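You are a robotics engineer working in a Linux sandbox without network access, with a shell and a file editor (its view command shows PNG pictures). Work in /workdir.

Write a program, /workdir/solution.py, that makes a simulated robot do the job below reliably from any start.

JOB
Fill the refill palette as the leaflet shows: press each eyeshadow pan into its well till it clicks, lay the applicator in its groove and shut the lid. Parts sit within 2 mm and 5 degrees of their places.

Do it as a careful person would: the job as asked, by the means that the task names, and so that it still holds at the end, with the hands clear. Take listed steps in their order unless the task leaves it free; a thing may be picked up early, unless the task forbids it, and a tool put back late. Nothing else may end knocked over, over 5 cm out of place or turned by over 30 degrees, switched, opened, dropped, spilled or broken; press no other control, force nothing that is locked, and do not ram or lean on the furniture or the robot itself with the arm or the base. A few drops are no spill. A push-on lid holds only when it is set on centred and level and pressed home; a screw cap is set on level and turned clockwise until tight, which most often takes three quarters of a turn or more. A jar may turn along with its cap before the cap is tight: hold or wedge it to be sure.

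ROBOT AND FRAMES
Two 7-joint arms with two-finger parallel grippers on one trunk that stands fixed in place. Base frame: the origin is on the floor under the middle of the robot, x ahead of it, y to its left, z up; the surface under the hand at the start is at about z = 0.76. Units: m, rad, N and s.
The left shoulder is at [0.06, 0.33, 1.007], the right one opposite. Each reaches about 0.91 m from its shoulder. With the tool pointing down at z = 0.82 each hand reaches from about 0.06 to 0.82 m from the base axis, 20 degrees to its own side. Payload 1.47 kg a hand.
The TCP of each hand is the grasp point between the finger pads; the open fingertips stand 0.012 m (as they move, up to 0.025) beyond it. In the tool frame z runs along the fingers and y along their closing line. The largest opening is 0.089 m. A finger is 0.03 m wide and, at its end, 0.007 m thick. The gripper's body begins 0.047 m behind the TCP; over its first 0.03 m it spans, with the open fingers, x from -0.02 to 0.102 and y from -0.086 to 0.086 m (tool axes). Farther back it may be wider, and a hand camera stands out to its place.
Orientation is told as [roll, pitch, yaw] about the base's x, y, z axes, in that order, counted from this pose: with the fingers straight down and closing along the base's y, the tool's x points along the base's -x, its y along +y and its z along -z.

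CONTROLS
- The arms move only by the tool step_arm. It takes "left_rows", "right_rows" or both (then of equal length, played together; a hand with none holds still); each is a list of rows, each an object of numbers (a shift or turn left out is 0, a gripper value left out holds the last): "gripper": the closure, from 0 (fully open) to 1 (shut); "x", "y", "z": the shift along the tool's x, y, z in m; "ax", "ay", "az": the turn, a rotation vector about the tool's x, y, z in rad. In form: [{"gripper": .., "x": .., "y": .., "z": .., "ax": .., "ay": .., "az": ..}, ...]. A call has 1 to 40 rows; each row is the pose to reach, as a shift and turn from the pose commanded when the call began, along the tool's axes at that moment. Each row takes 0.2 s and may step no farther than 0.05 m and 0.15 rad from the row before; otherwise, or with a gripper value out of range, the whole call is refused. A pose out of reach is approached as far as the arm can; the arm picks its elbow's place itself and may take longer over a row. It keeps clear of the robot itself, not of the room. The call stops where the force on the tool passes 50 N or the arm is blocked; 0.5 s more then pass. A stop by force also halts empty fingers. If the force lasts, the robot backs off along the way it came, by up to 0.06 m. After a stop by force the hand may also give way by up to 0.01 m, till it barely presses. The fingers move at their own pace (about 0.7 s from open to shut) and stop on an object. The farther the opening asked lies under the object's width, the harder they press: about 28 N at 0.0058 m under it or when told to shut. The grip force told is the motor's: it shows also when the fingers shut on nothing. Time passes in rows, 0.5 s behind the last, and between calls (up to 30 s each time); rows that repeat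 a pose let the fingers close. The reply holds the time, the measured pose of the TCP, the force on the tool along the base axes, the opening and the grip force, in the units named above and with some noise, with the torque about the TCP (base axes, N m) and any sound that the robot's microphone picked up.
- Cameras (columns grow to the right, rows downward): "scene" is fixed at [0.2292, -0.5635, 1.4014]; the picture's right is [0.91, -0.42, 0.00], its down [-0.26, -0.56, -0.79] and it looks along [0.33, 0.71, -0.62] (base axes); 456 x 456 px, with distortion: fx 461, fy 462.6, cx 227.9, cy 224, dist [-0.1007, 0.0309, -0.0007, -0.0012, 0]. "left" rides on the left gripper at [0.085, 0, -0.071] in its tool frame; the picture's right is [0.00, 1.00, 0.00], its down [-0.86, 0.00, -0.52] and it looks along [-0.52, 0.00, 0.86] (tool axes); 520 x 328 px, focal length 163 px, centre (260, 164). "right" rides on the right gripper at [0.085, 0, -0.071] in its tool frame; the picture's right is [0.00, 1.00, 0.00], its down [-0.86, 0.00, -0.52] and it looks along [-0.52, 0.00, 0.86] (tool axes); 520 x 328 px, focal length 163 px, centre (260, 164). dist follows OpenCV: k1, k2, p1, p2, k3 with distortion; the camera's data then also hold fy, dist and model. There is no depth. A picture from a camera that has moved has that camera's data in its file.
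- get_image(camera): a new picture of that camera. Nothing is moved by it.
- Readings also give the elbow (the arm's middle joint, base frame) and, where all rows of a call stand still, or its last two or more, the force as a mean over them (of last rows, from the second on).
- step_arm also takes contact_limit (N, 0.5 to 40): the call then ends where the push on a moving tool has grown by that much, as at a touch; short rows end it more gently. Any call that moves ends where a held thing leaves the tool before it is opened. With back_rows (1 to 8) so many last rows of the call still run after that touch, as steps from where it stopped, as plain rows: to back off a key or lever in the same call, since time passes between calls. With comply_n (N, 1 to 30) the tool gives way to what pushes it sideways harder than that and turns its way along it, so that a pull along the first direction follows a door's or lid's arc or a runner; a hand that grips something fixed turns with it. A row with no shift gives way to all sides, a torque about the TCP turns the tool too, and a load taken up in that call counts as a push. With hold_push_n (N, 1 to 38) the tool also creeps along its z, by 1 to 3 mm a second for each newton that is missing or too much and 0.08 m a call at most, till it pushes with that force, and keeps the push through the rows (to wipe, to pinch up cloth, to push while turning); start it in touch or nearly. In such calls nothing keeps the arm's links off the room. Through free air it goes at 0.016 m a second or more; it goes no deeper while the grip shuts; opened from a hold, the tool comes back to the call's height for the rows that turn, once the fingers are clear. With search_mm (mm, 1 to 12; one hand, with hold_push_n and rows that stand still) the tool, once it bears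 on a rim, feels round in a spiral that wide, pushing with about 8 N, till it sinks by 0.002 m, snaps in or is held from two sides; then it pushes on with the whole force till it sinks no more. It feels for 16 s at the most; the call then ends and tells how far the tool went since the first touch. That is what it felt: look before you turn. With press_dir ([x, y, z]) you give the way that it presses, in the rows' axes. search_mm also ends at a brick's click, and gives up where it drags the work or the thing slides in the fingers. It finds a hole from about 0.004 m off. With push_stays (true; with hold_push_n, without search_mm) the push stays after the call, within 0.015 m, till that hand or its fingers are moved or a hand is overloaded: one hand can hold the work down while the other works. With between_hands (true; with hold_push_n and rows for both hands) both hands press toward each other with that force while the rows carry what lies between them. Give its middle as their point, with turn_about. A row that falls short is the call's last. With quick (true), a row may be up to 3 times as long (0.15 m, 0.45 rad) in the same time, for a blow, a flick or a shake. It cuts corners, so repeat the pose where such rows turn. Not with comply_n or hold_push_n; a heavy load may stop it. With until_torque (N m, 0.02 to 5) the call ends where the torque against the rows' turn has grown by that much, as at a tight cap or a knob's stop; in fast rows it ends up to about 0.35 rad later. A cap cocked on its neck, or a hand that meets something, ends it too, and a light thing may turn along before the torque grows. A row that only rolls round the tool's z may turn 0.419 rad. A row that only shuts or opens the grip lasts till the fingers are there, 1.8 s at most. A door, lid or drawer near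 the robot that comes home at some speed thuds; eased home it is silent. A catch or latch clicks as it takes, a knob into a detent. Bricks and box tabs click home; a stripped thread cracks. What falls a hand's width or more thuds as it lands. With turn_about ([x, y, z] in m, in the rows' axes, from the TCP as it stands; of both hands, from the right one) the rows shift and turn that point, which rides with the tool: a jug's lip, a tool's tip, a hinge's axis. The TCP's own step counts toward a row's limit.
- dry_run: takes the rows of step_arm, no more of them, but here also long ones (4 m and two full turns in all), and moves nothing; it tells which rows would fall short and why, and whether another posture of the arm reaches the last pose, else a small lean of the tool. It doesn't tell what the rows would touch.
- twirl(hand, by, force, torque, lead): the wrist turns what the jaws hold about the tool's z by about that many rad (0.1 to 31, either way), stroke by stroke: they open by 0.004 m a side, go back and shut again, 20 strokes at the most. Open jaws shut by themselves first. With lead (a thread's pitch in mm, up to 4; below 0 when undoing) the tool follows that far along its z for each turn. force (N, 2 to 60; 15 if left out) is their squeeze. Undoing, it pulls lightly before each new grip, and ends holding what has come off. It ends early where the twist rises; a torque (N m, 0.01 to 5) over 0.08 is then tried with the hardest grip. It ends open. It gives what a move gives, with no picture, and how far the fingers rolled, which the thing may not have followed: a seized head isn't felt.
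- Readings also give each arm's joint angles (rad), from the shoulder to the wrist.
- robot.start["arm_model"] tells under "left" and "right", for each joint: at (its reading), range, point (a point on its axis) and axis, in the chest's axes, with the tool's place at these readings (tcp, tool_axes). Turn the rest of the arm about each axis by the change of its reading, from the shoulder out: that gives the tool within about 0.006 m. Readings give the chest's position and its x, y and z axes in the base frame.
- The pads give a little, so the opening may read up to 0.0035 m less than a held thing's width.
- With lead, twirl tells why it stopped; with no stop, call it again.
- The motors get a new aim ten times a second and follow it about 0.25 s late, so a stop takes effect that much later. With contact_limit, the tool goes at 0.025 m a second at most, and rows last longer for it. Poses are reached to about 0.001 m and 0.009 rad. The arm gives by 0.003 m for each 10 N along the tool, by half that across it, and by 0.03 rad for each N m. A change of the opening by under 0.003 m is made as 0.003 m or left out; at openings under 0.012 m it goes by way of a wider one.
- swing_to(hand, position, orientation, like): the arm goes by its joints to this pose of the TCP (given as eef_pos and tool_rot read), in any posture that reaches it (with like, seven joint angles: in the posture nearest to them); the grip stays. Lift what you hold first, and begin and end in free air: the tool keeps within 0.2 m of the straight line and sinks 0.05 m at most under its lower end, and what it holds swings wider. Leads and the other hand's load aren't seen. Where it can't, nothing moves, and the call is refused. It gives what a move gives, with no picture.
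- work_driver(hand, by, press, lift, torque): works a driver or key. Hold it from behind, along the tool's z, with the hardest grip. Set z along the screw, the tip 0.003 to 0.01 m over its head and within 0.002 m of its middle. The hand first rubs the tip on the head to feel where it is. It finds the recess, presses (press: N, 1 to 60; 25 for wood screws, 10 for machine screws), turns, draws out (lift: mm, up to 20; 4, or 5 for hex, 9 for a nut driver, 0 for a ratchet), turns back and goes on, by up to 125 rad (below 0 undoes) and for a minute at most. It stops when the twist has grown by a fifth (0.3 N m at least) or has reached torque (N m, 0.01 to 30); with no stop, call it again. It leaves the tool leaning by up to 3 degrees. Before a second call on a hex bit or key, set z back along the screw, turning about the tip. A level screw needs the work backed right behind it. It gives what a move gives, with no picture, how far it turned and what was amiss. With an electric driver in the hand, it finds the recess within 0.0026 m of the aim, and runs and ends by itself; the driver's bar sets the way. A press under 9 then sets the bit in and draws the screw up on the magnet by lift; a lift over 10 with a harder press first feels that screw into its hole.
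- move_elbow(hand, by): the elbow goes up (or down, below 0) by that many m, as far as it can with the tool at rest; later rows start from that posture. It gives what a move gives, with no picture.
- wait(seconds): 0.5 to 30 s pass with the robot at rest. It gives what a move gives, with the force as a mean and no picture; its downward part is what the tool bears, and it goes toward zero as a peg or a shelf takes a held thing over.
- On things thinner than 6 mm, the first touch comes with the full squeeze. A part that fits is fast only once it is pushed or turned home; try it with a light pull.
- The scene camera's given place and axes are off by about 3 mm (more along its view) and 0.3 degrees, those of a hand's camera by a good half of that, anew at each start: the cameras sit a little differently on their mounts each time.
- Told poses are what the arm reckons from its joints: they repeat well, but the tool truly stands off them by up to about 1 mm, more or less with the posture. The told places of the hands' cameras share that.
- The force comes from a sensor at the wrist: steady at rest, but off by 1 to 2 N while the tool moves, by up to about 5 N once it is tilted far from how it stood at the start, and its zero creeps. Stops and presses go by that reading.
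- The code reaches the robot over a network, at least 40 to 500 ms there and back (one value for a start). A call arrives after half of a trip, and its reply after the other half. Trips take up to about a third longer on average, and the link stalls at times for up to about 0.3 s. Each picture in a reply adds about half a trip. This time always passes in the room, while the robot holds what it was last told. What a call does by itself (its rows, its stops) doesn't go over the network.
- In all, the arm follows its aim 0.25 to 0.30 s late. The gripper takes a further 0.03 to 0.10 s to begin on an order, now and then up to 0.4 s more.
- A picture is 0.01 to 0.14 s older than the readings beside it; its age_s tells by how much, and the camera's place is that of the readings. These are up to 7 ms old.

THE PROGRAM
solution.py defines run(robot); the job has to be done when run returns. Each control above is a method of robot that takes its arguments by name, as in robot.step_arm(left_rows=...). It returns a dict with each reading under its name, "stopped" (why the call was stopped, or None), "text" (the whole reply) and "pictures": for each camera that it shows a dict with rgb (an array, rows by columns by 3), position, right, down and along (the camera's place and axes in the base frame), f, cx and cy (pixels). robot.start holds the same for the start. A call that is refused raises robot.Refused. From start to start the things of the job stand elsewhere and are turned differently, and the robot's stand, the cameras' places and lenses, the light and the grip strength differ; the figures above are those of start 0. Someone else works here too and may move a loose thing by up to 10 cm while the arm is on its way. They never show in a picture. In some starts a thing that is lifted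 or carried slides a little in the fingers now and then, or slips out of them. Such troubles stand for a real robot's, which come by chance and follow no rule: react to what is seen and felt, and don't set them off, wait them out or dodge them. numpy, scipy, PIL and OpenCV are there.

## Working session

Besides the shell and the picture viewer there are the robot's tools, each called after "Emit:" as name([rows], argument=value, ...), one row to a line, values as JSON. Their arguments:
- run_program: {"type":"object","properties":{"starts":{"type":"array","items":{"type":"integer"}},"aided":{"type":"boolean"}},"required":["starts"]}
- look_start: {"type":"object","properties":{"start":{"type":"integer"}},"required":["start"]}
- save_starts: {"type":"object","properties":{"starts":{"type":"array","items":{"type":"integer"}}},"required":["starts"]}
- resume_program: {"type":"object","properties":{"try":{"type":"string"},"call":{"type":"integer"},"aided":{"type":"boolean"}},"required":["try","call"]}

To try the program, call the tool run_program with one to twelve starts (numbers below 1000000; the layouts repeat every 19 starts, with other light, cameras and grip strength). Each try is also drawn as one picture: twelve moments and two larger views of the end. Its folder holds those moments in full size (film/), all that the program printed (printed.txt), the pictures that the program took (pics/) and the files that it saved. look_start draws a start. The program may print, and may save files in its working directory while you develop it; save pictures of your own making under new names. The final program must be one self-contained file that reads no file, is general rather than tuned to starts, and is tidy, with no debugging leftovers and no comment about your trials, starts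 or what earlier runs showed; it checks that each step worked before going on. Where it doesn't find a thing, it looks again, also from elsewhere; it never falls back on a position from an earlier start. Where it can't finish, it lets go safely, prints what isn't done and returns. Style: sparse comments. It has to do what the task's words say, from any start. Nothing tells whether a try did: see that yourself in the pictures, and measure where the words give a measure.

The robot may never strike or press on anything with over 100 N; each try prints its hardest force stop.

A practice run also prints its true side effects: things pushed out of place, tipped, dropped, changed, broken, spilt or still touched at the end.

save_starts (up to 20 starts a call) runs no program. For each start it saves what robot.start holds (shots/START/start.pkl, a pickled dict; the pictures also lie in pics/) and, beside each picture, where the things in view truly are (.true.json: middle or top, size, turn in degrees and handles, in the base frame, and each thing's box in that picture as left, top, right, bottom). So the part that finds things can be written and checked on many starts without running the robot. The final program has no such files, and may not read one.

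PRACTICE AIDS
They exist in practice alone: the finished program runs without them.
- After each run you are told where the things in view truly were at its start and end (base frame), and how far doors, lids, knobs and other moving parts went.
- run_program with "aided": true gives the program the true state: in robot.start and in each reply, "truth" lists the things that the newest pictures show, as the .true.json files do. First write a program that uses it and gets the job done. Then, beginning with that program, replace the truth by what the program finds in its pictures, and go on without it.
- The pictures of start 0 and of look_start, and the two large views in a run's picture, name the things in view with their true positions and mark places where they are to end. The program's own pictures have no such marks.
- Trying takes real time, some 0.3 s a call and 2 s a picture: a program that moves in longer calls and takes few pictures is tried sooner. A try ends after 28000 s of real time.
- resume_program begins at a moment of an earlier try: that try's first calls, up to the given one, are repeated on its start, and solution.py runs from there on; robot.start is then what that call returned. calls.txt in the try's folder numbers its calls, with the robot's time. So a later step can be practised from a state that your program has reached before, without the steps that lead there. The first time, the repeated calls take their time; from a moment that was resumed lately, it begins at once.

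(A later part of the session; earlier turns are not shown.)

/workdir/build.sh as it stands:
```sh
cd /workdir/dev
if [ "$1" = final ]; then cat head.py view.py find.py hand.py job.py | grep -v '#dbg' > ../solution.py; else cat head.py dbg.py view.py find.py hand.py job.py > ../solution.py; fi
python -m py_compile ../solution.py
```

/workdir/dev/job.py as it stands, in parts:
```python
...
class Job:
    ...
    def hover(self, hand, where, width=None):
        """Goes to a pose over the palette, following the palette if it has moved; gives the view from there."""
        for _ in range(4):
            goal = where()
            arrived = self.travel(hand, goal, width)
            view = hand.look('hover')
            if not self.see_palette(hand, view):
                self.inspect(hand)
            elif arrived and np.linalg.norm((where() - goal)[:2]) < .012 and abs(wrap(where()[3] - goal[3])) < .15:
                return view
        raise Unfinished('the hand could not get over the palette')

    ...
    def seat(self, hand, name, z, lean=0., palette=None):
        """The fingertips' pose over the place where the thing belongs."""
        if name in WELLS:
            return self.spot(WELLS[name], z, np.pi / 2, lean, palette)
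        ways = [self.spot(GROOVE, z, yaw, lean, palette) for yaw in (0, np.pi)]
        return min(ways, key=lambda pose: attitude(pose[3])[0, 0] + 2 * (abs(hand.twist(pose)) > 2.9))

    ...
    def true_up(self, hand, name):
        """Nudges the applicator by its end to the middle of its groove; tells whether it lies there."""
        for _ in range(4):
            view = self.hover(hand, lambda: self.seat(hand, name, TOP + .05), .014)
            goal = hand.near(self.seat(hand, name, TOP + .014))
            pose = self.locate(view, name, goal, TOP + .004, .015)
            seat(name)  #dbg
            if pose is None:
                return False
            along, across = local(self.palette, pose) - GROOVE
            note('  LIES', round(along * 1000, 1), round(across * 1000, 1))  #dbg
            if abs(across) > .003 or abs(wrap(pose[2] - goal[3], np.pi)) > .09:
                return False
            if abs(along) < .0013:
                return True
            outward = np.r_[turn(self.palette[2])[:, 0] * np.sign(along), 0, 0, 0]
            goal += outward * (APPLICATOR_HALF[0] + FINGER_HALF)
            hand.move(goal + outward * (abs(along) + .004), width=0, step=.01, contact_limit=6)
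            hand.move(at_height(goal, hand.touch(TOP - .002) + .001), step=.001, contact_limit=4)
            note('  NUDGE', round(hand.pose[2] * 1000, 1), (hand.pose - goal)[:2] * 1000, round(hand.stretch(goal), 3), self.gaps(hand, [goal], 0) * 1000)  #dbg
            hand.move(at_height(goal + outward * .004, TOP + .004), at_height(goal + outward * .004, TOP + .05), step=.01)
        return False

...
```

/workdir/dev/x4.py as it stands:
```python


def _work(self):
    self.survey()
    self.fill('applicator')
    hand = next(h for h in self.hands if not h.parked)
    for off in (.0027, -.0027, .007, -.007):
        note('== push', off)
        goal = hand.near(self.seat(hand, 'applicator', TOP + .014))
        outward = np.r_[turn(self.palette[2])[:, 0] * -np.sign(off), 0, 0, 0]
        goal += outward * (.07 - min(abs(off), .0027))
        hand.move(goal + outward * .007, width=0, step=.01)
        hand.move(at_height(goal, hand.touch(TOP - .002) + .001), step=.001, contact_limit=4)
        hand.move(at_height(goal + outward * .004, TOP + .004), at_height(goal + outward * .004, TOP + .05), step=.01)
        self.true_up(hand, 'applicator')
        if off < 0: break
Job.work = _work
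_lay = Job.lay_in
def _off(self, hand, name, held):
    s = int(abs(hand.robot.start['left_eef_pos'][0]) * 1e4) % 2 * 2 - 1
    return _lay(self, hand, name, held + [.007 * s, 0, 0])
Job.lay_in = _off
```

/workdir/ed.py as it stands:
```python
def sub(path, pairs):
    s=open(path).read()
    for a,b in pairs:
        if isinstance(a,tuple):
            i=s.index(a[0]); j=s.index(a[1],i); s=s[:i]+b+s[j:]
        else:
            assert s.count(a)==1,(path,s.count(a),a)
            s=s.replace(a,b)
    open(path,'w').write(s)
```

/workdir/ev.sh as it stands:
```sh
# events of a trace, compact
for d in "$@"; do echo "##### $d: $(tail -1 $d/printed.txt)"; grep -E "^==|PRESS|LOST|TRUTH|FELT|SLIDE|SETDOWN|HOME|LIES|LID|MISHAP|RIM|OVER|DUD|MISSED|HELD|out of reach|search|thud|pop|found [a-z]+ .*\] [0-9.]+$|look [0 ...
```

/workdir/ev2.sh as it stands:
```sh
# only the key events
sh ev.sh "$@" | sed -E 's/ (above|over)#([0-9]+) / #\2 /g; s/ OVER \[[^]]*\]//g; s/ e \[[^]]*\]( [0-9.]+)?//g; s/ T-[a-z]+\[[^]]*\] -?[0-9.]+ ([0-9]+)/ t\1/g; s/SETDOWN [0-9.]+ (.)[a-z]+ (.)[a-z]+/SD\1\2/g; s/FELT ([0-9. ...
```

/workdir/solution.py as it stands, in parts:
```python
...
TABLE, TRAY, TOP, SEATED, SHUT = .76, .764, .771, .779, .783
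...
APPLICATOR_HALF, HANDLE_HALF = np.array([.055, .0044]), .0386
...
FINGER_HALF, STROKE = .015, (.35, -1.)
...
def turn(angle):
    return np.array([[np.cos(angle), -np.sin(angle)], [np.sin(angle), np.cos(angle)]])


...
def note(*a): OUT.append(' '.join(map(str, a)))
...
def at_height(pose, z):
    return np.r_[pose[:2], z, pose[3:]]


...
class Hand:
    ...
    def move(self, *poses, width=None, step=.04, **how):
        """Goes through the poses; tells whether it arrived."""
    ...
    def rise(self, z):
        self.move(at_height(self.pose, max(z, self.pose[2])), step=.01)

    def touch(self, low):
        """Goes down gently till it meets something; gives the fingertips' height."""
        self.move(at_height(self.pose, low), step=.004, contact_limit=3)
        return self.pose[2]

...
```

Emit:
run_program(starts=[61,58,66,64], aided=true)

```text
start 61: the program ran to its end; ended at 196 s after 74 calls; force stops 0; side effects: none; picture: runs/022_start61/film.png
truly, at the start (base frame, m): refill palette middle [0.699, 0.065, 0.765], turned -20.0 degrees; eyeshadow applicator middle [0.654, 0.277, 0.775], turned -88.0 degrees; cream eyeshadow pan middle [0.756, -0.199, 0.77], turned -85.0 degrees; yellow eyeshadow pan middle [0.699, 0.308, 0.77], turned -78.0 degrees; orange eyeshadow pan middle [0.703, -0.23, 0.77], turned -92.0 degrees; red eyeshadow pan middle [0.752, 0.335, 0.77], turned -99.0 degrees; pink eyeshadow pan middle [0.757, -0.254, 0.77], turned -78.0 degrees; green eyeshadow pan middle [0.755, -0.144, 0.77], turned -92.0 degrees; teal eyeshadow pan middle [0.754, 0.28, 0.77], turned -92.0 degrees; blue eyeshadow pan middle [0.701, -0.17, 0.77], turned -99.0 degrees; purple eyeshadow pan middle [0.701, 0.248, 0.77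], turned -99.0 degrees; brown eyeshadow pan middle [0.755, 0.225, 0.77], turned -85.0 degrees; right refill tray middle [0.708, -0.2, 0.765], turned -89.0 degrees; stopwatch lanyard middle [0.683, -0.339, 0.763]; whistle middle [0.689, -0.366, 0.769], turned -100.0 degrees; knotted lanyard hank middle [0.718, -0.332, 0.767], turned -98.0 degrees
truly, at the end (base frame, m): refill palette middle [0.539, 0.064, 0.765], turned -20.0 degrees; eyeshadow applicator middle [0.524, 0.025, 0.77], turned 160.0 degrees; cream eyeshadow pan middle [0.756, -0.199, 0.77], turned -85.0 degrees; yellow eyeshadow pan middle [0.699, 0.308, 0.77], turned -78.0 degrees; orange eyeshadow pan middle [0.703, -0.23, 0.77], turned -92.0 degrees; red eyeshadow pan middle [0.752, 0.335, 0.77], turned -99.0 degrees; pink eyeshadow pan middle [0.757, -0.254, 0.77], turned -78.0 degrees; green eyeshadow pan middle [0.755, -0.144, 0.77], turned -92.0 degrees; teal eyeshadow pan middle [0.754, 0.28, 0.77], turned -92.0 degrees; blue eyeshadow pan middle [0.701, -0.17, 0.77], turned -99.0 degrees; purple eyeshadow pan middle [0.701, 0.248, 0.77], turned -99.0 degrees; brown eyeshadow pan middle [0.755, 0.225, 0.77], turned -85.0 degrees; stopwatch lanyard middle [0.674, -0.41, 0.762]; stopwatch lanyard middle [0.679, -0.403, 0.763]; refill palette lid middle [0.567, 0.139, 0.823], turned to 105.0 degrees (shut 0.0, open 105.0); whistle middle [0.689, -0.366, 0.769], turned -100.0 degrees
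truly, parts that move: refill palette lid turns from 0 (shut) to 105 (open) degrees: 105 at the start, 105 to 105 on the way, 105 at the end
All pans and the applicator are in, and the lid is shut.

start 58: the program ran to its end; ended at 205 s after 88 calls; force stops 0; side effects: none; picture: runs/022_start58/film.png
truly, at the start (base frame, m): refill palette middle [0.558, 0.039, 0.765], turned 103.0 degrees; eyeshadow applicator middle [0.584, 0.262, 0.775], turned -86.0 degrees; cream eyeshadow pan middle [0.648, -0.189, 0.77], turned -86.0 degrees; yellow eyeshadow pan middle [0.627, 0.296, 0.77], turned -75.0 degrees; orange eyeshadow pan middle [0.594, -0.219, 0.77], turned -93.0 degrees; red eyeshadow pan middle [0.679, 0.325, 0.77], turned -96.0 degrees; pink eyeshadow pan middle [0.648, -0.244, 0.77], turned -79.0 degrees; green eyeshadow pan middle [0.648, -0.134, 0.77], turned -93.0 degrees; teal eyeshadow pan middle [0.683, 0.27, 0.77], turned -89.0 degrees; blue eyeshadow pan middle [0.594, -0.159, 0.77], turned -100.0 degrees; purple eyeshadow pan middle [0.632, 0.236, 0.77], turned -96.0 degrees; brown eyeshadow pan middle [0.688, 0.215, 0.77], turned -82.0 degrees; refill palette lid middle [0.48, 0.021, 0.823], turned to 105.0 degrees (shut 0.0, open 105.0); left refill tray middle [0.636, 0.266, 0.765], turned -86.0 degrees; little powder bowl middle [0.61, 0.51, 0.776], turned -90.0 degrees; right refill tray middle [0.6, -0.189, 0.765], turned -90.0 degrees
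truly, at the end (base frame, m): refill palette middle [0.558, 0.039, 0.765], turned 103.0 degrees; eyeshadow applicator middle [0.598, 0.05, 0.77], turned -76.0 degrees; cream eyeshadow pan middle [0.648, -0.189, 0.77], turned -86.0 degrees; yellow eyeshadow pan middle [0.627, 0.296, 0.77], turned -75.0 degrees; orange eyeshadow pan middle [0.594, -0.219, 0.77], turned -93.0 degrees; red eyeshadow pan middle [0.679, 0.325, 0.77], turned -96.0 degrees; pink eyeshadow pan middle [0.648, -0.244, 0.77], turned -79.0 degrees; green eyeshadow pan middle [0.648, -0.134, 0.77], turned -93.0 degrees; teal eyeshadow pan middle [0.683, 0.27, 0.77], turned -89.0 degrees; blue eyeshadow pan middle [0.594, -0.159, 0.77], turned -100.0 degrees; purple eyeshadow pan middle [0.632, 0.236, 0.77], turned -96.0 degrees; brown eyeshadow pan middle [0.688, 0.215, 0.77], turned -82.0 degrees; stopwatch lanyard middle [0.574, -0.41, 0.762]; stopwatch lanyard middle [0.579, -0.402, 0.763]; whistle middle [0.589, -0.366, 0.769], turned -100.0 degrees; stopwatch lanyard middle [0.583, -0.339, 0.763]
truly, parts that move: refill palette lid turns from 0 (shut) to 105 (open) degrees: 105 at the start, 105 to 105 on the way, 105 at the end
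All pans and the applicator are in, and the lid is shut.

start 66: the program ran to its end; ended at 202 s after 81 calls; force stops 0; side effects: none; picture: runs/022_start66/film.png
truly, at the start (base frame, m): refill palette middle [0.609, 0.023, 0.765], turned 0.0 degrees; eyeshadow applicator middle [0.619, 0.274, 0.775], turned -105.0 degrees; cream eyeshadow pan middle [0.69, -0.197, 0.77], turned -95.0 degrees; yellow eyeshadow pan middle [0.671, 0.291, 0.77], turned -95.0 degrees; orange eyeshadow pan middle [0.632, -0.218, 0.77], turned -102.0 degrees; red eyeshadow pan middle [0.73, 0.3, 0.77], turned -116.0 degrees; pink eyeshadow pan middle [0.682, -0.251, 0.77], turned -88.0 degrees; green eyeshadow pan middle [0.699, -0.142, 0.77], turned -102.0 degrees; teal eyeshadow pan middle [0.716, 0.247, 0.77], turned -109.0 degrees; blue eyeshadow pan middle [0.642, -0.159, 0.77], turned -109.0 degrees; purple eyeshadow pan middle [0.656, 0.233, 0.77], turned -116.0 degrees; brown eyeshadow pan middle [0.701, 0.194, 0.77], turned -102.0 degrees; refill palette lid middle [0.61, 0.103, 0.823], turned to 105.0 degrees (shut 0.0, open 105.0); left refill tray middle [0.669, 0.26, 0.765], turned -105.0 degrees; stopwatch lanyard middle [0.624, -0.41, 0.762]; stopwatch lanyard middle [0.629, -0.402, 0.763]
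truly, at the end (base frame, m): refill palette middle [0.559, 0.022, 0.765], turned -1.0 degrees; eyeshadow applicator middle [0.558, -0.02, 0.77], turned 179.0 degrees; cream eyeshadow pan middle [0.69, -0.197, 0.77], turned -95.0 degrees; yellow eyeshadow pan middle [0.671, 0.291, 0.77], turned -95.0 degrees; orange eyeshadow pan middle [0.632, -0.218, 0.77], turned -102.0 degrees; red eyeshadow pan middle [0.73, 0.3, 0.77], turned -116.0 degrees; pink eyeshadow pan middle [0.682, -0.251, 0.77], turned -88.0 degrees; green eyeshadow pan middle [0.699, -0.142, 0.77], turned -102.0 degrees; teal eyeshadow pan middle [0.716, 0.247, 0.77], turned -109.0 degrees; blue eyeshadow pan middle [0.642, -0.159, 0.77], turned -109.0 degrees; purple eyeshadow pan middle [0.656, 0.233, 0.77], turned -116.0 degrees; brown eyeshadow pan middle [0.701, 0.194, 0.77], turned -102.0 degrees; stopwatch lanyard middle [0.624, -0.41, 0.762]; stopwatch lanyard middle [0.629, -0.402, 0.763]; whistle middle [0.639, -0.366, 0.769], turned -100.0 degrees; stopwatch lanyard middle [0.633, -0.339, 0.763]
truly, parts that move: refill palette lid turns from 0 (shut) to 105 (open) degrees: 105 at the start, 105 to 105 on the way, 105 at the end
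All pans and the applicator are in, and the lid is shut.

start 64: the program ran to its end; ended at 265 s after 108 calls; force stops 0; side effects: none; picture: runs/022_start64/film.png
truly, at the start (base frame, m): refill palette middle [0.627, -0.078, 0.765], turned 28.0 degrees; eyeshadow applicator middle [0.634, 0.159, 0.775], turned -67.0 degrees; cream eyeshadow pan middle [0.72, -0.296, 0.77], turned -85.0 degrees; yellow eyeshadow pan middle [0.665, 0.204, 0.77], turned -57.0 degrees; orange eyeshadow pan middle [0.667, -0.328, 0.77], turned -92.0 degrees; red eyeshadow pan middle [0.706, 0.248, 0.77], turned -78.0 degrees; pink eyeshadow pan middle [0.722, -0.351, 0.77], turned -78.0 degrees; green eyeshadow pan middle [0.719, -0.241, 0.77], turned -92.0 degrees; teal eyeshadow pan middle [0.727, 0.197, 0.77], turned -71.0 degrees; blue eyeshadow pan middle [0.665, -0.268, 0.77], turned -99.0 degrees; purple eyeshadow pan middle [0.688, 0.149, 0.77], turned -78.0 degrees; brown eyeshadow pan middle [0.748, 0.147, 0.77], turned -64.0 degrees; right refill tray middle [0.672, -0.297, 0.765], turned -89.0 degrees; stopwatch lanyard middle [0.633, -0.439, 0.763]; knotted lanyard hank middle [0.668, -0.432, 0.767], turned -98.0 degrees; whistle middle [0.639, -0.466, 0.769], turned -100.0 degrees
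truly, at the end (base frame, m): refill palette middle [0.577, -0.079, 0.765], turned 28.0 degrees; eyeshadow applicator middle [0.597, -0.117, 0.77], turned 28.0 degrees; cream eyeshadow pan middle [0.72, -0.296, 0.77], turned -85.0 degrees; yellow eyeshadow pan middle [0.665, 0.204, 0.77], turned -57.0 degrees; orange eyeshadow pan middle [0.667, -0.328, 0.77], turned -92.0 degrees; red eyeshadow pan middle [0.706, 0.248, 0.77], turned -78.0 degrees; pink eyeshadow pan middle [0.722, -0.351, 0.77], turned -78.0 degrees; green eyeshadow pan middle [0.719, -0.241, 0.77], turned -92.0 degrees; teal eyeshadow pan middle [0.727, 0.197, 0.77], turned -71.0 degrees; blue eyeshadow pan middle [0.665, -0.268, 0.77], turned -99.0 degrees; purple eyeshadow pan middle [0.688, 0.149, 0.77], turned -78.0 degrees; brown eyeshadow pan middle [0.748, 0.147, 0.77], turned -64.0 degrees; stopwatch lanyard middle [0.633, -0.439, 0.763]; stopwatch lanyard middle [0.637, -0.443, 0.762]; stopwatch lanyard middle [0.624, -0.51, 0.762]; whistle middle [0.639, -0.466, 0.769], turned -100.0 degrees
truly, parts that move: refill palette lid turns from 0 (shut) to 105 (open) degrees: 105 at the start, 105 to 105 on the way, 105 at the end
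All pans and the applicator are in, and the lid is shut.
```

```bash
cd /workdir && for d in runs/022_*; do echo "#### $d"; grep -E "^==|LIES|NUDGE|SEAT|SLIDE|LOST|MISSED|FELT" $d/trace.txt | paste -sd' ' | tr -s ' ' | sed 's/==/\n/g; s/SEAT applicator/S/g'; done
```

```text
#### runs/022_start58

 applicator S [7. 1.4] 0.773 3 LIES 6.2 0.3 NUDGE 770.7 [0.4 0.3] 0.49 [60.7] S [-0.2 1. ] 0.77 0 LIES 0.5 0.1 S [-0.2 1. ] 0.77 0 
 push 0.0027 S [3.9 1.1] 0.77 0 LIES 3.2 0.2 NUDGE 770.9 [0.2 0. ] 0.49 [60.7] S [1.7 0.6] 0.77 0 LIES 1.5 -0.1 NUDGE 771.1 [0.5 0.1] 0.49 [60.7] S [0.7 0.8] 0.77 0 LIES 1.0 0.0 
 push -0.0027 S [-2.2 1.5] 0.77 0 LIES -2.0 -0.0 NUDGE 769.9 [-0.4 0.6] 0.581 [60.7] S [1.7 0.6] 0.77 0 LIES 2.0 -0.1 NUDGE 771.0 [-0.6 0.3] 0.49 [60.7] S [1.7 0.6] 0.77 0 LIES 1.5 0.0 NUDGE 770.1 [-0.9 4.3] 0.49 [60.7] S [1.7 0.6] 0.77 0 LIES 1.5 0.0 NUDGE 771.2 [-0. 0.4] 0.49 [60.7]
#### runs/022_start61

 applicator SLIDE [-160. 0.] S [-5.2 0.7] 0.773 3 LIES -5.7 -0.9 NUDGE 771.0 [-0.2 0.2] 0.414 [60.7] S [-0.8 0.2] 0.77 0 LIES -0.7 -0.4 S [-0.8 0.2] 0.77 0 
 push 0.0027 S [ 1.5 -0. ] 0.77 0 LIES 2.0 -0.1 NUDGE 771.5 [-0.1 0.5] 0.549 [60.7] S [-0.8 0.2] 0.77 0 LIES -1.0 -0.1 
 push -0.0027 S [-3. 0.5] 0.77 0 LIES -2.7 -0.1 NUDGE 770.7 [-0.2 0.1] 0.414 [60.7] S [-0.8 0.2] 0.77 0 LIES -0.7 -0.1
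#### runs/022_start64

 applicator SLIDE [-50. 0.] S [ 7. -0.2] 0.773 3 LIES 9.8 -0.6 NUDGE 771.9 [ 0.1 -0.8] 0.652 [57.3] S [-2.4 -0.9] 0.77 0 LIES -3.2 -0.6 NUDGE 770.7 [ 0.1 -0.4] 0.6 [60.7] S [-2.4 -0.9] 0.77 0 LIES -2.7 -0.6 NUDGE 771.7 [0.3 0.2] 0.6 [60.7] S [-2.4 -0.9] 0.77 0 LIES -2.5 -0.9 NUDGE 771.4 [ 0.1 -0.2] 0.6 [60.7] FELT applicator 774.6 [0.766, 0.775] S [-1.9 -0. ] 0.77 0 LIES -1.7 0.1 NUDGE 771.7 [-0.3 0.6] 0.435 [60.7] S [ 0.3 -0.1] 0.77 0 LIES 0.5 0.1 S [ 0.3 -0.1] 0.77 0 
 push 0.0027 S [ 3.4 -0.6] 0.77 0 LIES 3.0 -0.1 NUDGE 770.3 [ 0. -0.9] 0.574 [60.7] S [-0.2 -0.9] 0.77 0 LIES -0.3 -0.4 
 push -0.0027 S [-2.4 -0.9] 0.77 0 LIES -2.8 -0.1 NUDGE 771.2 [-0.1 0. ] 0.435 [60.7] S [-0.2 -0.9] 0.77 0 LIES -0.0 -0.4
#### runs/022_start66

 applicator SLIDE [-50. 0.] S [ 6.7 -0.9] 0.773 3 LIES 7.0 -1.0 NUDGE 771.4 [0.7 0.2] 0.593 [60.7] S [-0.3 -0. ] 0.77 0 LIES -1.2 -0.3 S [-0.3 -0. ] 0.77 0 
 push 0.0027 S [1.7 0. ] 0.77 0 LIES 1.0 -0.7 
 push -0.0027 S [-1.3 -0. ] 0.77 0 LIES -2.0 -0.5 NUDGE 770.8 [-0.3 0.1] 0.478 [60.7] S [-1.3 -0. ] 0.77 0 LIES -1.7 -0.4 NUDGE 771.4 [-0.6 0.2] 0.478 [60.7] S [-1.3 -0. ] 0.77 0 LIES -2.0 -0.5 NUDGE 771.6 [ 0.3 -0.1] 0.478 [60.7] S [-0.3 -0. ] 0.77 0 LIES -1.0 -0.6
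```

```bash
cd /workdir && python - <<'EOF'
from ed import sub
sub('dev/job.py',[("""        for _ in range(4):
            view = self.hover(hand, lambda: self.seat(hand, name, TOP + .05), .014)""","""        bias = 0
        for nudges in range(6):
            view = self.hover(hand, lambda: self.seat(hand, name, TOP + .05), .014)"""),
(("            outward = np.r_[turn(self.palette[2])[:, 0]","            note('  NUDGE'"),"""            bias += along if nudges else 0
            outward = np.r_[turn(self.palette[2])[:, 0] * np.sign(along), 0, 0, 0]
            goal += outward * (APPLICATOR_HALF[0] + FINGER_HALF - bias * np.sign(along))
            start = goal + outward * (abs(along) + .006)
            hand.move(start, width=0, step=.01, contact_limit=6)
            hand.move(at_height(goal, hand.touch(TOP - .002) + .001), step=.001, contact_limit=4)
"""),
("            hand.move(at_height(goal + outward * .004, TOP + .004), at_height(goal + outward * .004, TOP + .05), step=.01)\n","            hand.move(at_height(start, TOP + .006), at_height(start, TOP + .05), step=.01)\n")])
EOF
sh build.sh && cat dev/x4.py >> solution.py
```

```text
(no output)
```

Emit:
run_program(starts=[58,64], aided=true)

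```text
start 58: the program ran to its end; ended at 168 s after 72 calls; force stops 0; side effects: none; picture: runs/023_start58/film.png
truly, at the start (base frame, m): refill palette middle [0.558, 0.039, 0.765], turned 103.0 degrees; eyeshadow applicator middle [0.584, 0.262, 0.775], turned -86.0 degrees; cream eyeshadow pan middle [0.648, -0.189, 0.77], turned -86.0 degrees; yellow eyeshadow pan middle [0.627, 0.296, 0.77], turned -75.0 degrees; orange eyeshadow pan middle [0.594, -0.219, 0.77], turned -93.0 degrees; red eyeshadow pan middle [0.679, 0.325, 0.77], turned -96.0 degrees; pink eyeshadow pan middle [0.648, -0.244, 0.77], turned -79.0 degrees; green eyeshadow pan middle [0.648, -0.134, 0.77], turned -93.0 degrees; teal eyeshadow pan middle [0.683, 0.27, 0.77], turned -89.0 degrees; blue eyeshadow pan middle [0.594, -0.159, 0.77], turned -100.0 degrees; purple eyeshadow pan middle [0.632, 0.236, 0.77], turned -96.0 degrees; brown eyeshadow pan middle [0.688, 0.215, 0.77], turned -82.0 degrees; refill palette lid middle [0.48, 0.021, 0.823], turned to 105.0 degrees (shut 0.0, open 105.0); left refill tray middle [0.636, 0.266, 0.765], turned -86.0 degrees; little powder bowl middle [0.61, 0.51, 0.776], turned -90.0 degrees; right refill tray middle [0.6, -0.189, 0.765], turned -90.0 degrees
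truly, at the end (base frame, m): refill palette middle [0.558, 0.039, 0.765], turned 103.0 degrees; eyeshadow applicator middle [0.599, 0.049, 0.77], turned -77.0 degrees; cream eyeshadow pan middle [0.648, -0.189, 0.77], turned -86.0 degrees; yellow eyeshadow pan middle [0.627, 0.296, 0.77], turned -75.0 degrees; orange eyeshadow pan middle [0.594, -0.219, 0.77], turned -93.0 degrees; red eyeshadow pan middle [0.679, 0.325, 0.77], turned -96.0 degrees; pink eyeshadow pan middle [0.648, -0.244, 0.77], turned -79.0 degrees; green eyeshadow pan middle [0.648, -0.134, 0.77], turned -93.0 degrees; teal eyeshadow pan middle [0.683, 0.27, 0.77], turned -89.0 degrees; blue eyeshadow pan middle [0.594, -0.159, 0.77], turned -100.0 degrees; purple eyeshadow pan middle [0.632, 0.236, 0.77], turned -96.0 degrees; brown eyeshadow pan middle [0.688, 0.215, 0.77], turned -82.0 degrees; stopwatch lanyard middle [0.574, -0.41, 0.762]; stopwatch lanyard middle [0.579, -0.402, 0.763]; whistle middle [0.589, -0.366, 0.769], turned -100.0 degrees; stopwatch lanyard middle [0.583, -0.339, 0.763]
truly, parts that move: refill palette lid turns from 0 (shut) to 105 (open) degrees: 105 at the start, 105 to 105 on the way, 105 at the end
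All pans and the applicator are in, and the lid is shut.

start 64: the program ran to its end; ended at 256 s after 102 calls; force stops 0; side effects: none; picture: runs/023_start64/film.png
truly, at the start (base frame, m): refill palette middle [0.627, -0.078, 0.765], turned 28.0 degrees; eyeshadow applicator middle [0.634, 0.159, 0.775], turned -67.0 degrees; cream eyeshadow pan middle [0.72, -0.296, 0.77], turned -85.0 degrees; yellow eyeshadow pan middle [0.665, 0.204, 0.77], turned -57.0 degrees; orange eyeshadow pan middle [0.667, -0.328, 0.77], turned -92.0 degrees; red eyeshadow pan middle [0.706, 0.248, 0.77], turned -78.0 degrees; pink eyeshadow pan middle [0.722, -0.351, 0.77], turned -78.0 degrees; green eyeshadow pan middle [0.719, -0.241, 0.77], turned -92.0 degrees; teal eyeshadow pan middle [0.727, 0.197, 0.77], turned -71.0 degrees; blue eyeshadow pan middle [0.665, -0.268, 0.77], turned -99.0 degrees; purple eyeshadow pan middle [0.688, 0.149, 0.77], turned -78.0 degrees; brown eyeshadow pan middle [0.748, 0.147, 0.77], turned -64.0 degrees; right refill tray middle [0.672, -0.297, 0.765], turned -89.0 degrees; stopwatch lanyard middle [0.633, -0.439, 0.763]; knotted lanyard hank middle [0.668, -0.432, 0.767], turned -98.0 degrees; whistle middle [0.639, -0.466, 0.769], turned -100.0 degrees
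truly, at the end (base frame, m): refill palette middle [0.566, -0.08, 0.765], turned 27.0 degrees; eyeshadow applicator middle [0.585, -0.116, 0.77], turned 27.0 degrees; cream eyeshadow pan middle [0.72, -0.296, 0.77], turned -85.0 degrees; yellow eyeshadow pan middle [0.665, 0.204, 0.77], turned -57.0 degrees; orange eyeshadow pan middle [0.667, -0.328, 0.77], turned -92.0 degrees; red eyeshadow pan middle [0.706, 0.248, 0.77], turned -78.0 degrees; pink eyeshadow pan middle [0.722, -0.351, 0.77], turned -78.0 degrees; green eyeshadow pan middle [0.719, -0.241, 0.77], turned -92.0 degrees; teal eyeshadow pan middle [0.727, 0.197, 0.77], turned -71.0 degrees; blue eyeshadow pan middle [0.665, -0.268, 0.77], turned -99.0 degrees; purple eyeshadow pan middle [0.688, 0.149, 0.77], turned -78.0 degrees; brown eyeshadow pan middle [0.748, 0.147, 0.77], turned -64.0 degrees; stopwatch lanyard middle [0.633, -0.439, 0.763]; stopwatch lanyard middle [0.637, -0.443, 0.762]; stopwatch lanyard middle [0.624, -0.51, 0.762]; whistle middle [0.639, -0.466, 0.769], turned -100.0 degrees
truly, parts that move: refill palette lid turns from 0 (shut) to 105 (open) degrees: 105 at the start, 105 to 105 on the way, 105 at the end
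All pans and the applicator are in, and the lid is shut.
```

```bash
cd /workdir && for d in runs/023_*; do echo "#### $d"; grep -E "^==|LIES|NUDGE|SEAT|SLIDE|LOST|MISSED|FELT" $d/trace.txt | paste -sd' ' | tr -s ' ' | sed 's/==/\n/g; s/SEAT applicator/S/g'; done
```

```text
#### runs/023_start58

 applicator S [ 6.6 -0.6] 0.773 3 LIES 5.5 -1.1 NUDGE 771.3 [0.3 1. ] 0.49 [60.7] S [ 1.5 -0.4] 0.77 0 LIES 2.0 -1.9 NUDGE 771.1 [0. 0.3] 0.491 [60.7] S [-1.7 -0.7] 0.77 0 LIES -1.0 -2.0 S [-1.7 -0.7] 0.77 0 
 push 0.0027 S [ 3.4 -0.9] 0.77 0 LIES 3.5 -2.2 NUDGE 771.1 [-0.3 0.1] 0.49 [60.7] S [ 1.5 -0.4] 0.77 0 LIES 1.3 -2.1 
 push -0.0027 S [-2.6 -0.5] 0.77 0 LIES -2.5 -2.2 NUDGE 771.3 [0.3 0. ] 0.581 [60.7] S [ 0.5 -0.2] 0.77 0 LIES 1.3 -2.0
#### runs/023_start64

 applicator FELT applicator 779.6 [0.771, 0.78] SLIDE [-60. 0.] S [ 7. -0.2] 0.773 3 LIES 7.0 -0.6 NUDGE 771.6 [ 0.7 -0.1] 0.644 [60.3] S [-2.8 0.5] 0.77 0 LIES -3.0 0.3 NUDGE 771.3 [ 0.4 -0.1] 0.594 [60.7] S [ 0.3 -0.1] 0.77 0 LIES -0.0 0.2 S [ 0.3 -0.1] 0.77 0 
 push 0.0027 S [ 0.3 -0.1] 0.77 0 LIES 0.2 0.1 
 push -0.0027 S [-3. 0.9] 0.77 0 LIES -3.3 0.6 NUDGE 770.9 [-0.3 0. ] 0.592 [60.7] S [-3. 0.9] 0.77 0 LIES -3.0 0.4 NUDGE 770.9 [ 0.3 -0.2] 0.593 [60.7] S [0.6 1.3] 0.77 0 LIES 0.2 -0.1
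```

```bash
cd /workdir && python - <<'EOF'
from ed import sub
sub('dev/job.py',[("if abs(across) > .003 or","if abs(across) > .004 or"),
("""            if abs(along) < .0013:
                return True
""","""            if abs(along) < .0013:
                hand.move(goal, width=0, step=.01)
                sunk = hand.touch(TOP) < TOP + .0047
                note('  SUNK', round(hand.pose[2] * 1000, 1))  #dbg
                hand.rise(TOP + .03)
                return sunk
""")])
EOF
sh build.sh && cat dev/x3.py >> solution.py
```

```text
(no output)
```

Emit:
run_program(starts=[56,55,42], aided=true)

```text
start 56: the program ran to its end; ended at 2447 s after 1001 calls; force stops 0; side effects: none; picture: runs/024_start56/film.png
truly, at the start (base frame, m): refill palette middle [0.513, 0.052, 0.765], turned -161.0 degrees; eyeshadow applicator middle [0.531, 0.266, 0.775], turned -93.0 degrees; cream eyeshadow pan middle [0.597, -0.183, 0.77], turned -92.0 degrees; yellow eyeshadow pan middle [0.578, 0.293, 0.77], turned -83.0 degrees; orange eyeshadow pan middle [0.54, -0.207, 0.77], turned -99.0 degrees; red eyeshadow pan middle [0.633, 0.315, 0.77], turned -104.0 degrees; pink eyeshadow pan middle [0.592, -0.237, 0.77], turned -85.0 degrees; green eyeshadow pan middle [0.603, -0.128, 0.77], turned -99.0 degrees; teal eyeshadow pan middle [0.63, 0.26, 0.77], turned -97.0 degrees; blue eyeshadow pan middle [0.546, -0.147, 0.77], turned -106.0 degrees; purple eyeshadow pan middle [0.575, 0.233, 0.77], turned -104.0 degrees; brown eyeshadow pan middle [0.627, 0.205, 0.77], turned -90.0 degrees; little powder bowl middle [0.56, 0.51, 0.776], turned -90.0 degrees; refill palette lid middle [0.539, -0.023, 0.823], turned to 105.0 degrees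 (shut 0.0, open 105.0); right refill tray middle [0.549, -0.178, 0.765], turned -96.0 degrees; makeup sponge middle [0.7, 0.5, 0.777]
truly, at the end (base frame, m): 
truly, parts that move: refill palette lid turns from 0 (shut) to 105 (open) degrees: 105 at the start, 104.8 to 105 on the way, 105 at the end
Stopped: the brown pan could not be put in. Not done: brown pan, applicator, lid.

start 55: the program ran to its end; ended at 1772 s after 822 calls; force stops 0; side effects: none; picture: runs/024_start55/film.png
truly, at the start (base frame, m): refill palette middle [0.55, 0.063, 0.765], turned -158.0 degrees; eyeshadow applicator middle [0.525, 0.264, 0.775], turned -76.0 degrees; cream eyeshadow pan middle [0.606, -0.141, 0.77], turned -89.0 degrees; yellow eyeshadow pan middle [0.563, 0.304, 0.77], turned -65.0 degrees; orange eyeshadow pan middle [0.55, -0.169, 0.77], turned -96.0 degrees; red eyeshadow pan middle [0.609, 0.341, 0.77], turned -86.0 degrees; pink eyeshadow pan middle [0.603, -0.196, 0.77], turned -82.0 degrees; green eyeshadow pan middle [0.608, -0.086, 0.77], turned -96.0 degrees; teal eyeshadow pan middle [0.622, 0.288, 0.77], turned -79.0 degrees; blue eyeshadow pan middle [0.553, -0.109, 0.77], turned -103.0 degrees; purple eyeshadow pan middle [0.577, 0.246, 0.77], turned -86.0 degrees; brown eyeshadow pan middle [0.636, 0.235, 0.77], turned -72.0 degrees; right refill tray middle [0.558, -0.139, 0.765], turned -93.0 degrees; stopwatch lanyard middle [0.533, -0.339, 0.763]; refill palette lid middle [0.58, -0.011, 0.823], turned to 105.0 degrees (shut 0.0, open 105.0); knotted lanyard hank middle [0.568, -0.332, 0.767], turned -98.0 degrees
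truly, at the end (base frame, m): refill palette middle [0.545, 0.07, 0.765], turned -161.0 degrees; eyeshadow applicator middle [0.562, 0.112, 0.775], turned -153.0 degrees; cream eyeshadow pan middle [0.625, 0.064, 0.773], turned 109.0 degrees; yellow eyeshadow pan middle [0.59, 0.052, 0.773], turned -71.0 degrees; orange eyeshadow pan middle [0.555, 0.04, 0.773], turned 19.0 degrees; red eyeshadow pan middle [0.52, 0.028, 0.773], turned 109.0 degrees; pink eyeshadow pan middle [0.486, 0.016, 0.773], turned 19.0 degrees; green eyeshadow pan middle [0.612, 0.102, 0.773], turned -161.0 degrees; teal eyeshadow pan middle [0.577, 0.09, 0.773], turned -161.0 degrees; blue eyeshadow pan middle [0.542, 0.078, 0.773], turned -70.0 degrees; purple eyeshadow pan middle [0.507, 0.066, 0.773], turned -71.0 degrees; brown eyeshadow pan middle [0.472, 0.053, 0.773], turned -160.0 degrees; stopwatch lanyard middle [0.524, -0.41, 0.762]; stopwatch lanyard middle [0.529, -0.402, 0.763]; whistle middle [0.539, -0.366, 0.769], turned -100.0 degrees; stopwatch lanyard middle [0.533, -0.339, 0.763]
truly, parts that move: refill palette lid turns from 0 (shut) to 105 (open) degrees: 105 at the start, 100.5 to 105 on the way, 105 at the end
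Stopped: the applicator could not be put in. Not done: applicator, lid.

start 42: the program ran to its end; ended at 626 s after 263 calls; force stops 0; side effects: none; picture: runs/024_start42/film.png
truly, at the start (base frame, m): refill palette middle [0.699, 0.065, 0.765], turned -20.0 degrees; eyeshadow applicator middle [0.654, 0.277, 0.775], turned -88.0 degrees; cream eyeshadow pan middle [0.756, -0.199, 0.77], turned -85.0 degrees; yellow eyeshadow pan middle [0.699, 0.308, 0.77], turned -78.0 degrees; orange eyeshadow pan middle [0.703, -0.23, 0.77], turned -92.0 degrees; red eyeshadow pan middle [0.752, 0.335, 0.77], turned -99.0 degrees; pink eyeshadow pan middle [0.757, -0.254, 0.77], turned -78.0 degrees; green eyeshadow pan middle [0.755, -0.144, 0.77], turned -92.0 degrees; teal eyeshadow pan middle [0.754, 0.28, 0.77], turned -92.0 degrees; blue eyeshadow pan middle [0.701, -0.17, 0.77], turned -99.0 degrees; purple eyeshadow pan middle [0.701, 0.248, 0.77], turned -99.0 degrees; brown eyeshadow pan middle [0.755, 0.225, 0.77], turned -85.0 degrees; right refill tray middle [0.708, -0.2, 0.765], turned -89.0 degrees; stopwatch lanyard middle [0.683, -0.339, 0.763]; whistle middle [0.689, -0.366, 0.769], turned -100.0 degrees; knotted lanyard hank middle [0.718, -0.332, 0.767], turned -98.0 degrees
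truly, at the end (base frame, m): refill palette middle [0.483, 0.347, 0.765], turned -31.0 degrees; eyeshadow applicator middle [0.653, 0.317, 0.775], turned -99.0 degrees; cream eyeshadow pan middle [0.435, 0.413, 0.773], turned 149.0 degrees; yellow eyeshadow pan middle [0.467, 0.394, 0.773], turned 149.0 degrees; orange eyeshadow pan middle [0.494, -0.2, 0.766], turned -90.0 degrees; red eyeshadow pan middle [0.761, 0.354, 0.77], turned -111.0 degrees; pink eyeshadow pan middle [0.641, -0.27, 0.77], turned -80.0 degrees; green eyeshadow pan middle [0.648, -0.174, 0.77], turned -102.0 degrees; teal eyeshadow pan middle [0.751, 0.3, 0.77], turned -103.0 degrees; blue eyeshadow pan middle [0.582, -0.176, 0.77], turned -101.0 degrees; purple eyeshadow pan middle [0.693, 0.28, 0.77], turned -110.0 degrees; brown eyeshadow pan middle [0.742, 0.246, 0.77], turned -97.0 degrees; refill palette lid middle [0.523, 0.416, 0.823], turned to 105.0 degrees (shut 0.0, open 105.0); stopwatch lanyard middle [0.674, -0.41, 0.762]; right refill tray middle [0.588, -0.206, 0.765], turned -90.0 degrees; whistle middle [0.689, -0.366, 0.769], turned -100.0 degrees
truly, parts that move: refill palette lid turns from 0 (shut) to 105 (open) degrees: 105 at the start, 103.7 to 105 on the way, 105 at the end
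Stopped: the palette was not found. Not done: orange pan, red pan, pink pan, green pan, teal pan, blue pan, purple pan, brown pan, applicator, lid.
```

```bash
cd /workdir; sh ev2.sh runs/024_* | cut -c1-520
```

```text
##### runs/024_start42: Stopped: the palette was not found. Not done: orange pan, red pan, pink pan, green pan, teal pan, blue pan, purple pan, brown pan, applicator, lid.
 cream SLIDE [-150. 0.] PAL [0.549,0.064,0.765] -20.0 0 #8 H rim LOST s10 t180 #11 F772.5(0.773) R1.16/180 H SDTF t102 t12 #15 t0 F772.6(0.773) R0.27/0 #16 H Pr-0.1 snap 
 yellow #20 H wells LOST s22 t0 #23 F783.3(0.784) H SDFF #25 t0 F772.2(0.773) R0.26/0 #26 H <search_mm> Pl0.0 snap 
 orange #30 H fling LOST s32 t0 #33 F772.6(0.773) R0.0/0 #34 MISSED 2.9 0.0 #35 F772.6(0.773) R-0.02/0 #36 MISSED 2.9 0.0 #37 F771.3(0.773) t0 t0 t0 TRUTH right refill tray [0.708,-0.2,0.765] -> [0.705,-0.19,0.765] -80.0 0 H SDFF #39 t0 t0 t0 t0 TRUTH right refill tray [0.705,-0.19,0.765] -> [0.404,-0.192,0.765] 90.0 0 F772.7(0.773) R0.09/0 #40 H PAL [0.556,0.119,0.768] -27.0 3 t2 t2 t2 TRUTH right refill tray [0.407,-0.193,0.766] -> [0.475,0.13,0.792] 70.0 2 PAL [0.513,0.165,0.765] 12.0 0 A [0.652,0.316,0.775] -99
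##### runs/024_start55: Stopped: the applicator could not be put in. Not done: applicator, lid.
 cream #6 DUD s7 #8 F777.0(0.777) R0.23/0 #9 H flip SDTF t76 t167 LOST s13 t180 #14 F772.6(0.773) R1.2/180 H SDTF t102 t12 #18 t0 F772.9(0.773) R0.18/0 #19 H Pr3.0 snap 
 yellow #23 H side SDFF t77 LOST s26 t90 #27 F787.5(0.788) H SDFT #30 t0 F772.6(0.773) R0.09/0 #31 H Pl-0.3 snap 
 orange #35 H edge LOST s37 t90 #38 F787.6(0.788) H SDFT t12 #41 t0 F772.6(0.773) R0.12/0 #42 H Pl-0.2 snap 
 red #46 H wells LOST s48 t0 #49 F783.8(0.784) H SDFF #51 t0 F772.5(0.773) R0.09/0 #52 H Pl-0.9 snap 
 pink #56 H fling LOST s58 t0 #59 F773.3(0.773) H SDFF #61 t0 F772.8(0.773) R0.13/0 #62 H Pr0.2 snap t0 
 green #66 H blind SDTF t76 t180 #70 F772.8(0.773) R0.98/180 #71 DUD s72 s73 #74 F772.8(0.773) R0.87/180 #75 DUD s76 s77 s78 s79 #80 F772.8(0.773) H LOST s82 t0 #83 F772.9(0.773) R-0.25/0 #84 H Pr0.1 snap 
 teal #88 H rim LOST s90 t0 #91 F772.4(0.773) R0.15/0 #92 H Pl0.0 snap 
 blue #96 H wells LOST s98 t0 #99 F791.7(0.792) H SDFF #101 t0 F772.7(0.773) R0.17/0 #102 H Pl-0.0 snap 
 purple #106 H fling LOST s108 t180 #109 F772.6(0.773) R0.93/180 H SDTF t103 t13 #113 F772.5(0.773) R0.26/0 #114 H Pl0.0 snap 
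 brown #118 H behind LOST s120 t0 #121 F780.2(0.78) H LOST s124 t0 #125 F772.8(0.773) R-0.81/0 #126 H <search_mm> Pl-1.8 snap PAL [0.545,0.07,0.765] -161.0 0 t0 
 applicator #130 H wells LOST s132 A [0.56,0.114,0.775] -153.0 90 #133 F779.7(0.78) #134 MISSED 1.0 0.0 #135 F779.7(0.78) #136 MISSED 0.6 0.0 #137 F779.7(0.78) #138 MISSED 0.5 0.0 #139 F779.6(0.78) #140 MISSED 0.3 0.0 #141 F779.8(0.78) #142 MISSED 0.7 0.0 #143 F779.7(0.78) #144 MISSED 0.5 0.0 #145 F779.7(0.78) #146 MISSED 0.5 0.0 #147 F779.7(0.78) #148 MISSED 0.2 0.0 #149 F779.7(0.78) #150 MISSED 0.4 0.0 #151 F779.5(0.78) #152 MISSED 0.2 0.0 #153 F779.7(0.78) #154 MISSED 0.2 0.0 #155 F779.8(0.78) #156 MISSED 0.6 0.
##### runs/024_start56: Stopped: the brown pan could not be put in. Not done: brown pan, applicator, lid.
 cream #6 H rim LOST s8 t180 #9 F772.7(0.773) R1.35/180 H SDTF t103 t12 #13 t0 F772.7(0.773) R0.09/0 #14 H Pr0.0 snap 
 yellow #18 H wells LOST s20 t0 #21 F783.9(0.784) H SDFF #23 t0 F763.9(0.773) DUD s24 t0 #25 F772.5(0.773) R0.06/0 #26 H Pl-0.1 snap t0 
 orange #30 H fling LOST s32 t180 #33 F772.7(0.773) R0.99/180 MISSED 1.0 0.0 #34 t180 F772.5(0.773) R1.05/180 H SDTF t102 t13 #38 t0 F772.6(0.773) R-0.01/0 #39 H Pr2.8 [] SDFF #42 t0 F772.7(0.773) R-0.03/0 #43 H <search_mm> Pr4.9 [] SDFF #46 t0 F772.7(0.773) R-0.04/0 #47 H <search_mm> Pr-0.6 snap 
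 red #51 H behind LOST s53 t0 #54 F783.7(0.784) H SDFF #56 t0 F772.5(0.773) R0.05/0 #57 H Pl-0.7 snap 
 pink #61 H flip SDTF t78 t167 LOST s65 t180 #66 F772.5(0.773) R1.2/180 H SDTF t102 t12 #70 t0 F772.4(0.773) R0.13/0 #71 H Pr0.1 snap 
 green #75 H side SDFF t78 LOST s78 t90 #79 F787.5(0.788) H SDFT #82 F772.6(0.783) R0.98/165 t180 H SDTF t103 t13 #86 t0 F772.8(0.773) R-0.09/0 #87 H Pr-0.1 snap 
 teal #91 H edge LOST s93 t180 #94 F772.8(0.773) R0.95/180 H SDTF t102 t13 #98 t0 F772.6(0.773) R0.17/0 #99 H Pl0.1 snap 
 blue #103 H wells LOST s105 t16 #106 F783.3(0.786) H SDFF #108 t0 F772.7(0.773) R0.28/0 #109 H Pl-0.1 snap 
 purple #113 H fling LOST s115 t0 #116 F772.8(0.773) R0.24/0 #117 MISSED 2.8 0.0 #118 F772.8(0.773) R0.26/0 #119 H Pl0.3 snap 
 brown #123 DUD s124 #125 F776.9(0.777) R-0.6/0 #126 H blind SDTF t77 t167 #130 t180 F772.7(0.773) R-0.11/180 #131 DUD s132 s133 s134 s135 #136 F772.7(0.773) R-0.15/180 #137 DUD s138 s139 s140 s141 #142 F771.9(0.773) H SDFF #144 t180 F772.8(0.773) R-0.01/180 #145 DUD s146 #147 F772.6(0.773) R-0.11/180 #148 DUD s149 s150 s151 s152 <out of reach> <out of reach> #153 <out of reach> <out of reach> F794.1(0.773) <out of reach> MISSED -5.3 -0.3 DUD s154 s155 #156 F771.4(0.773) H SDFF #158 F772.8(0.773) R-0.04/180 #159 DU
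```

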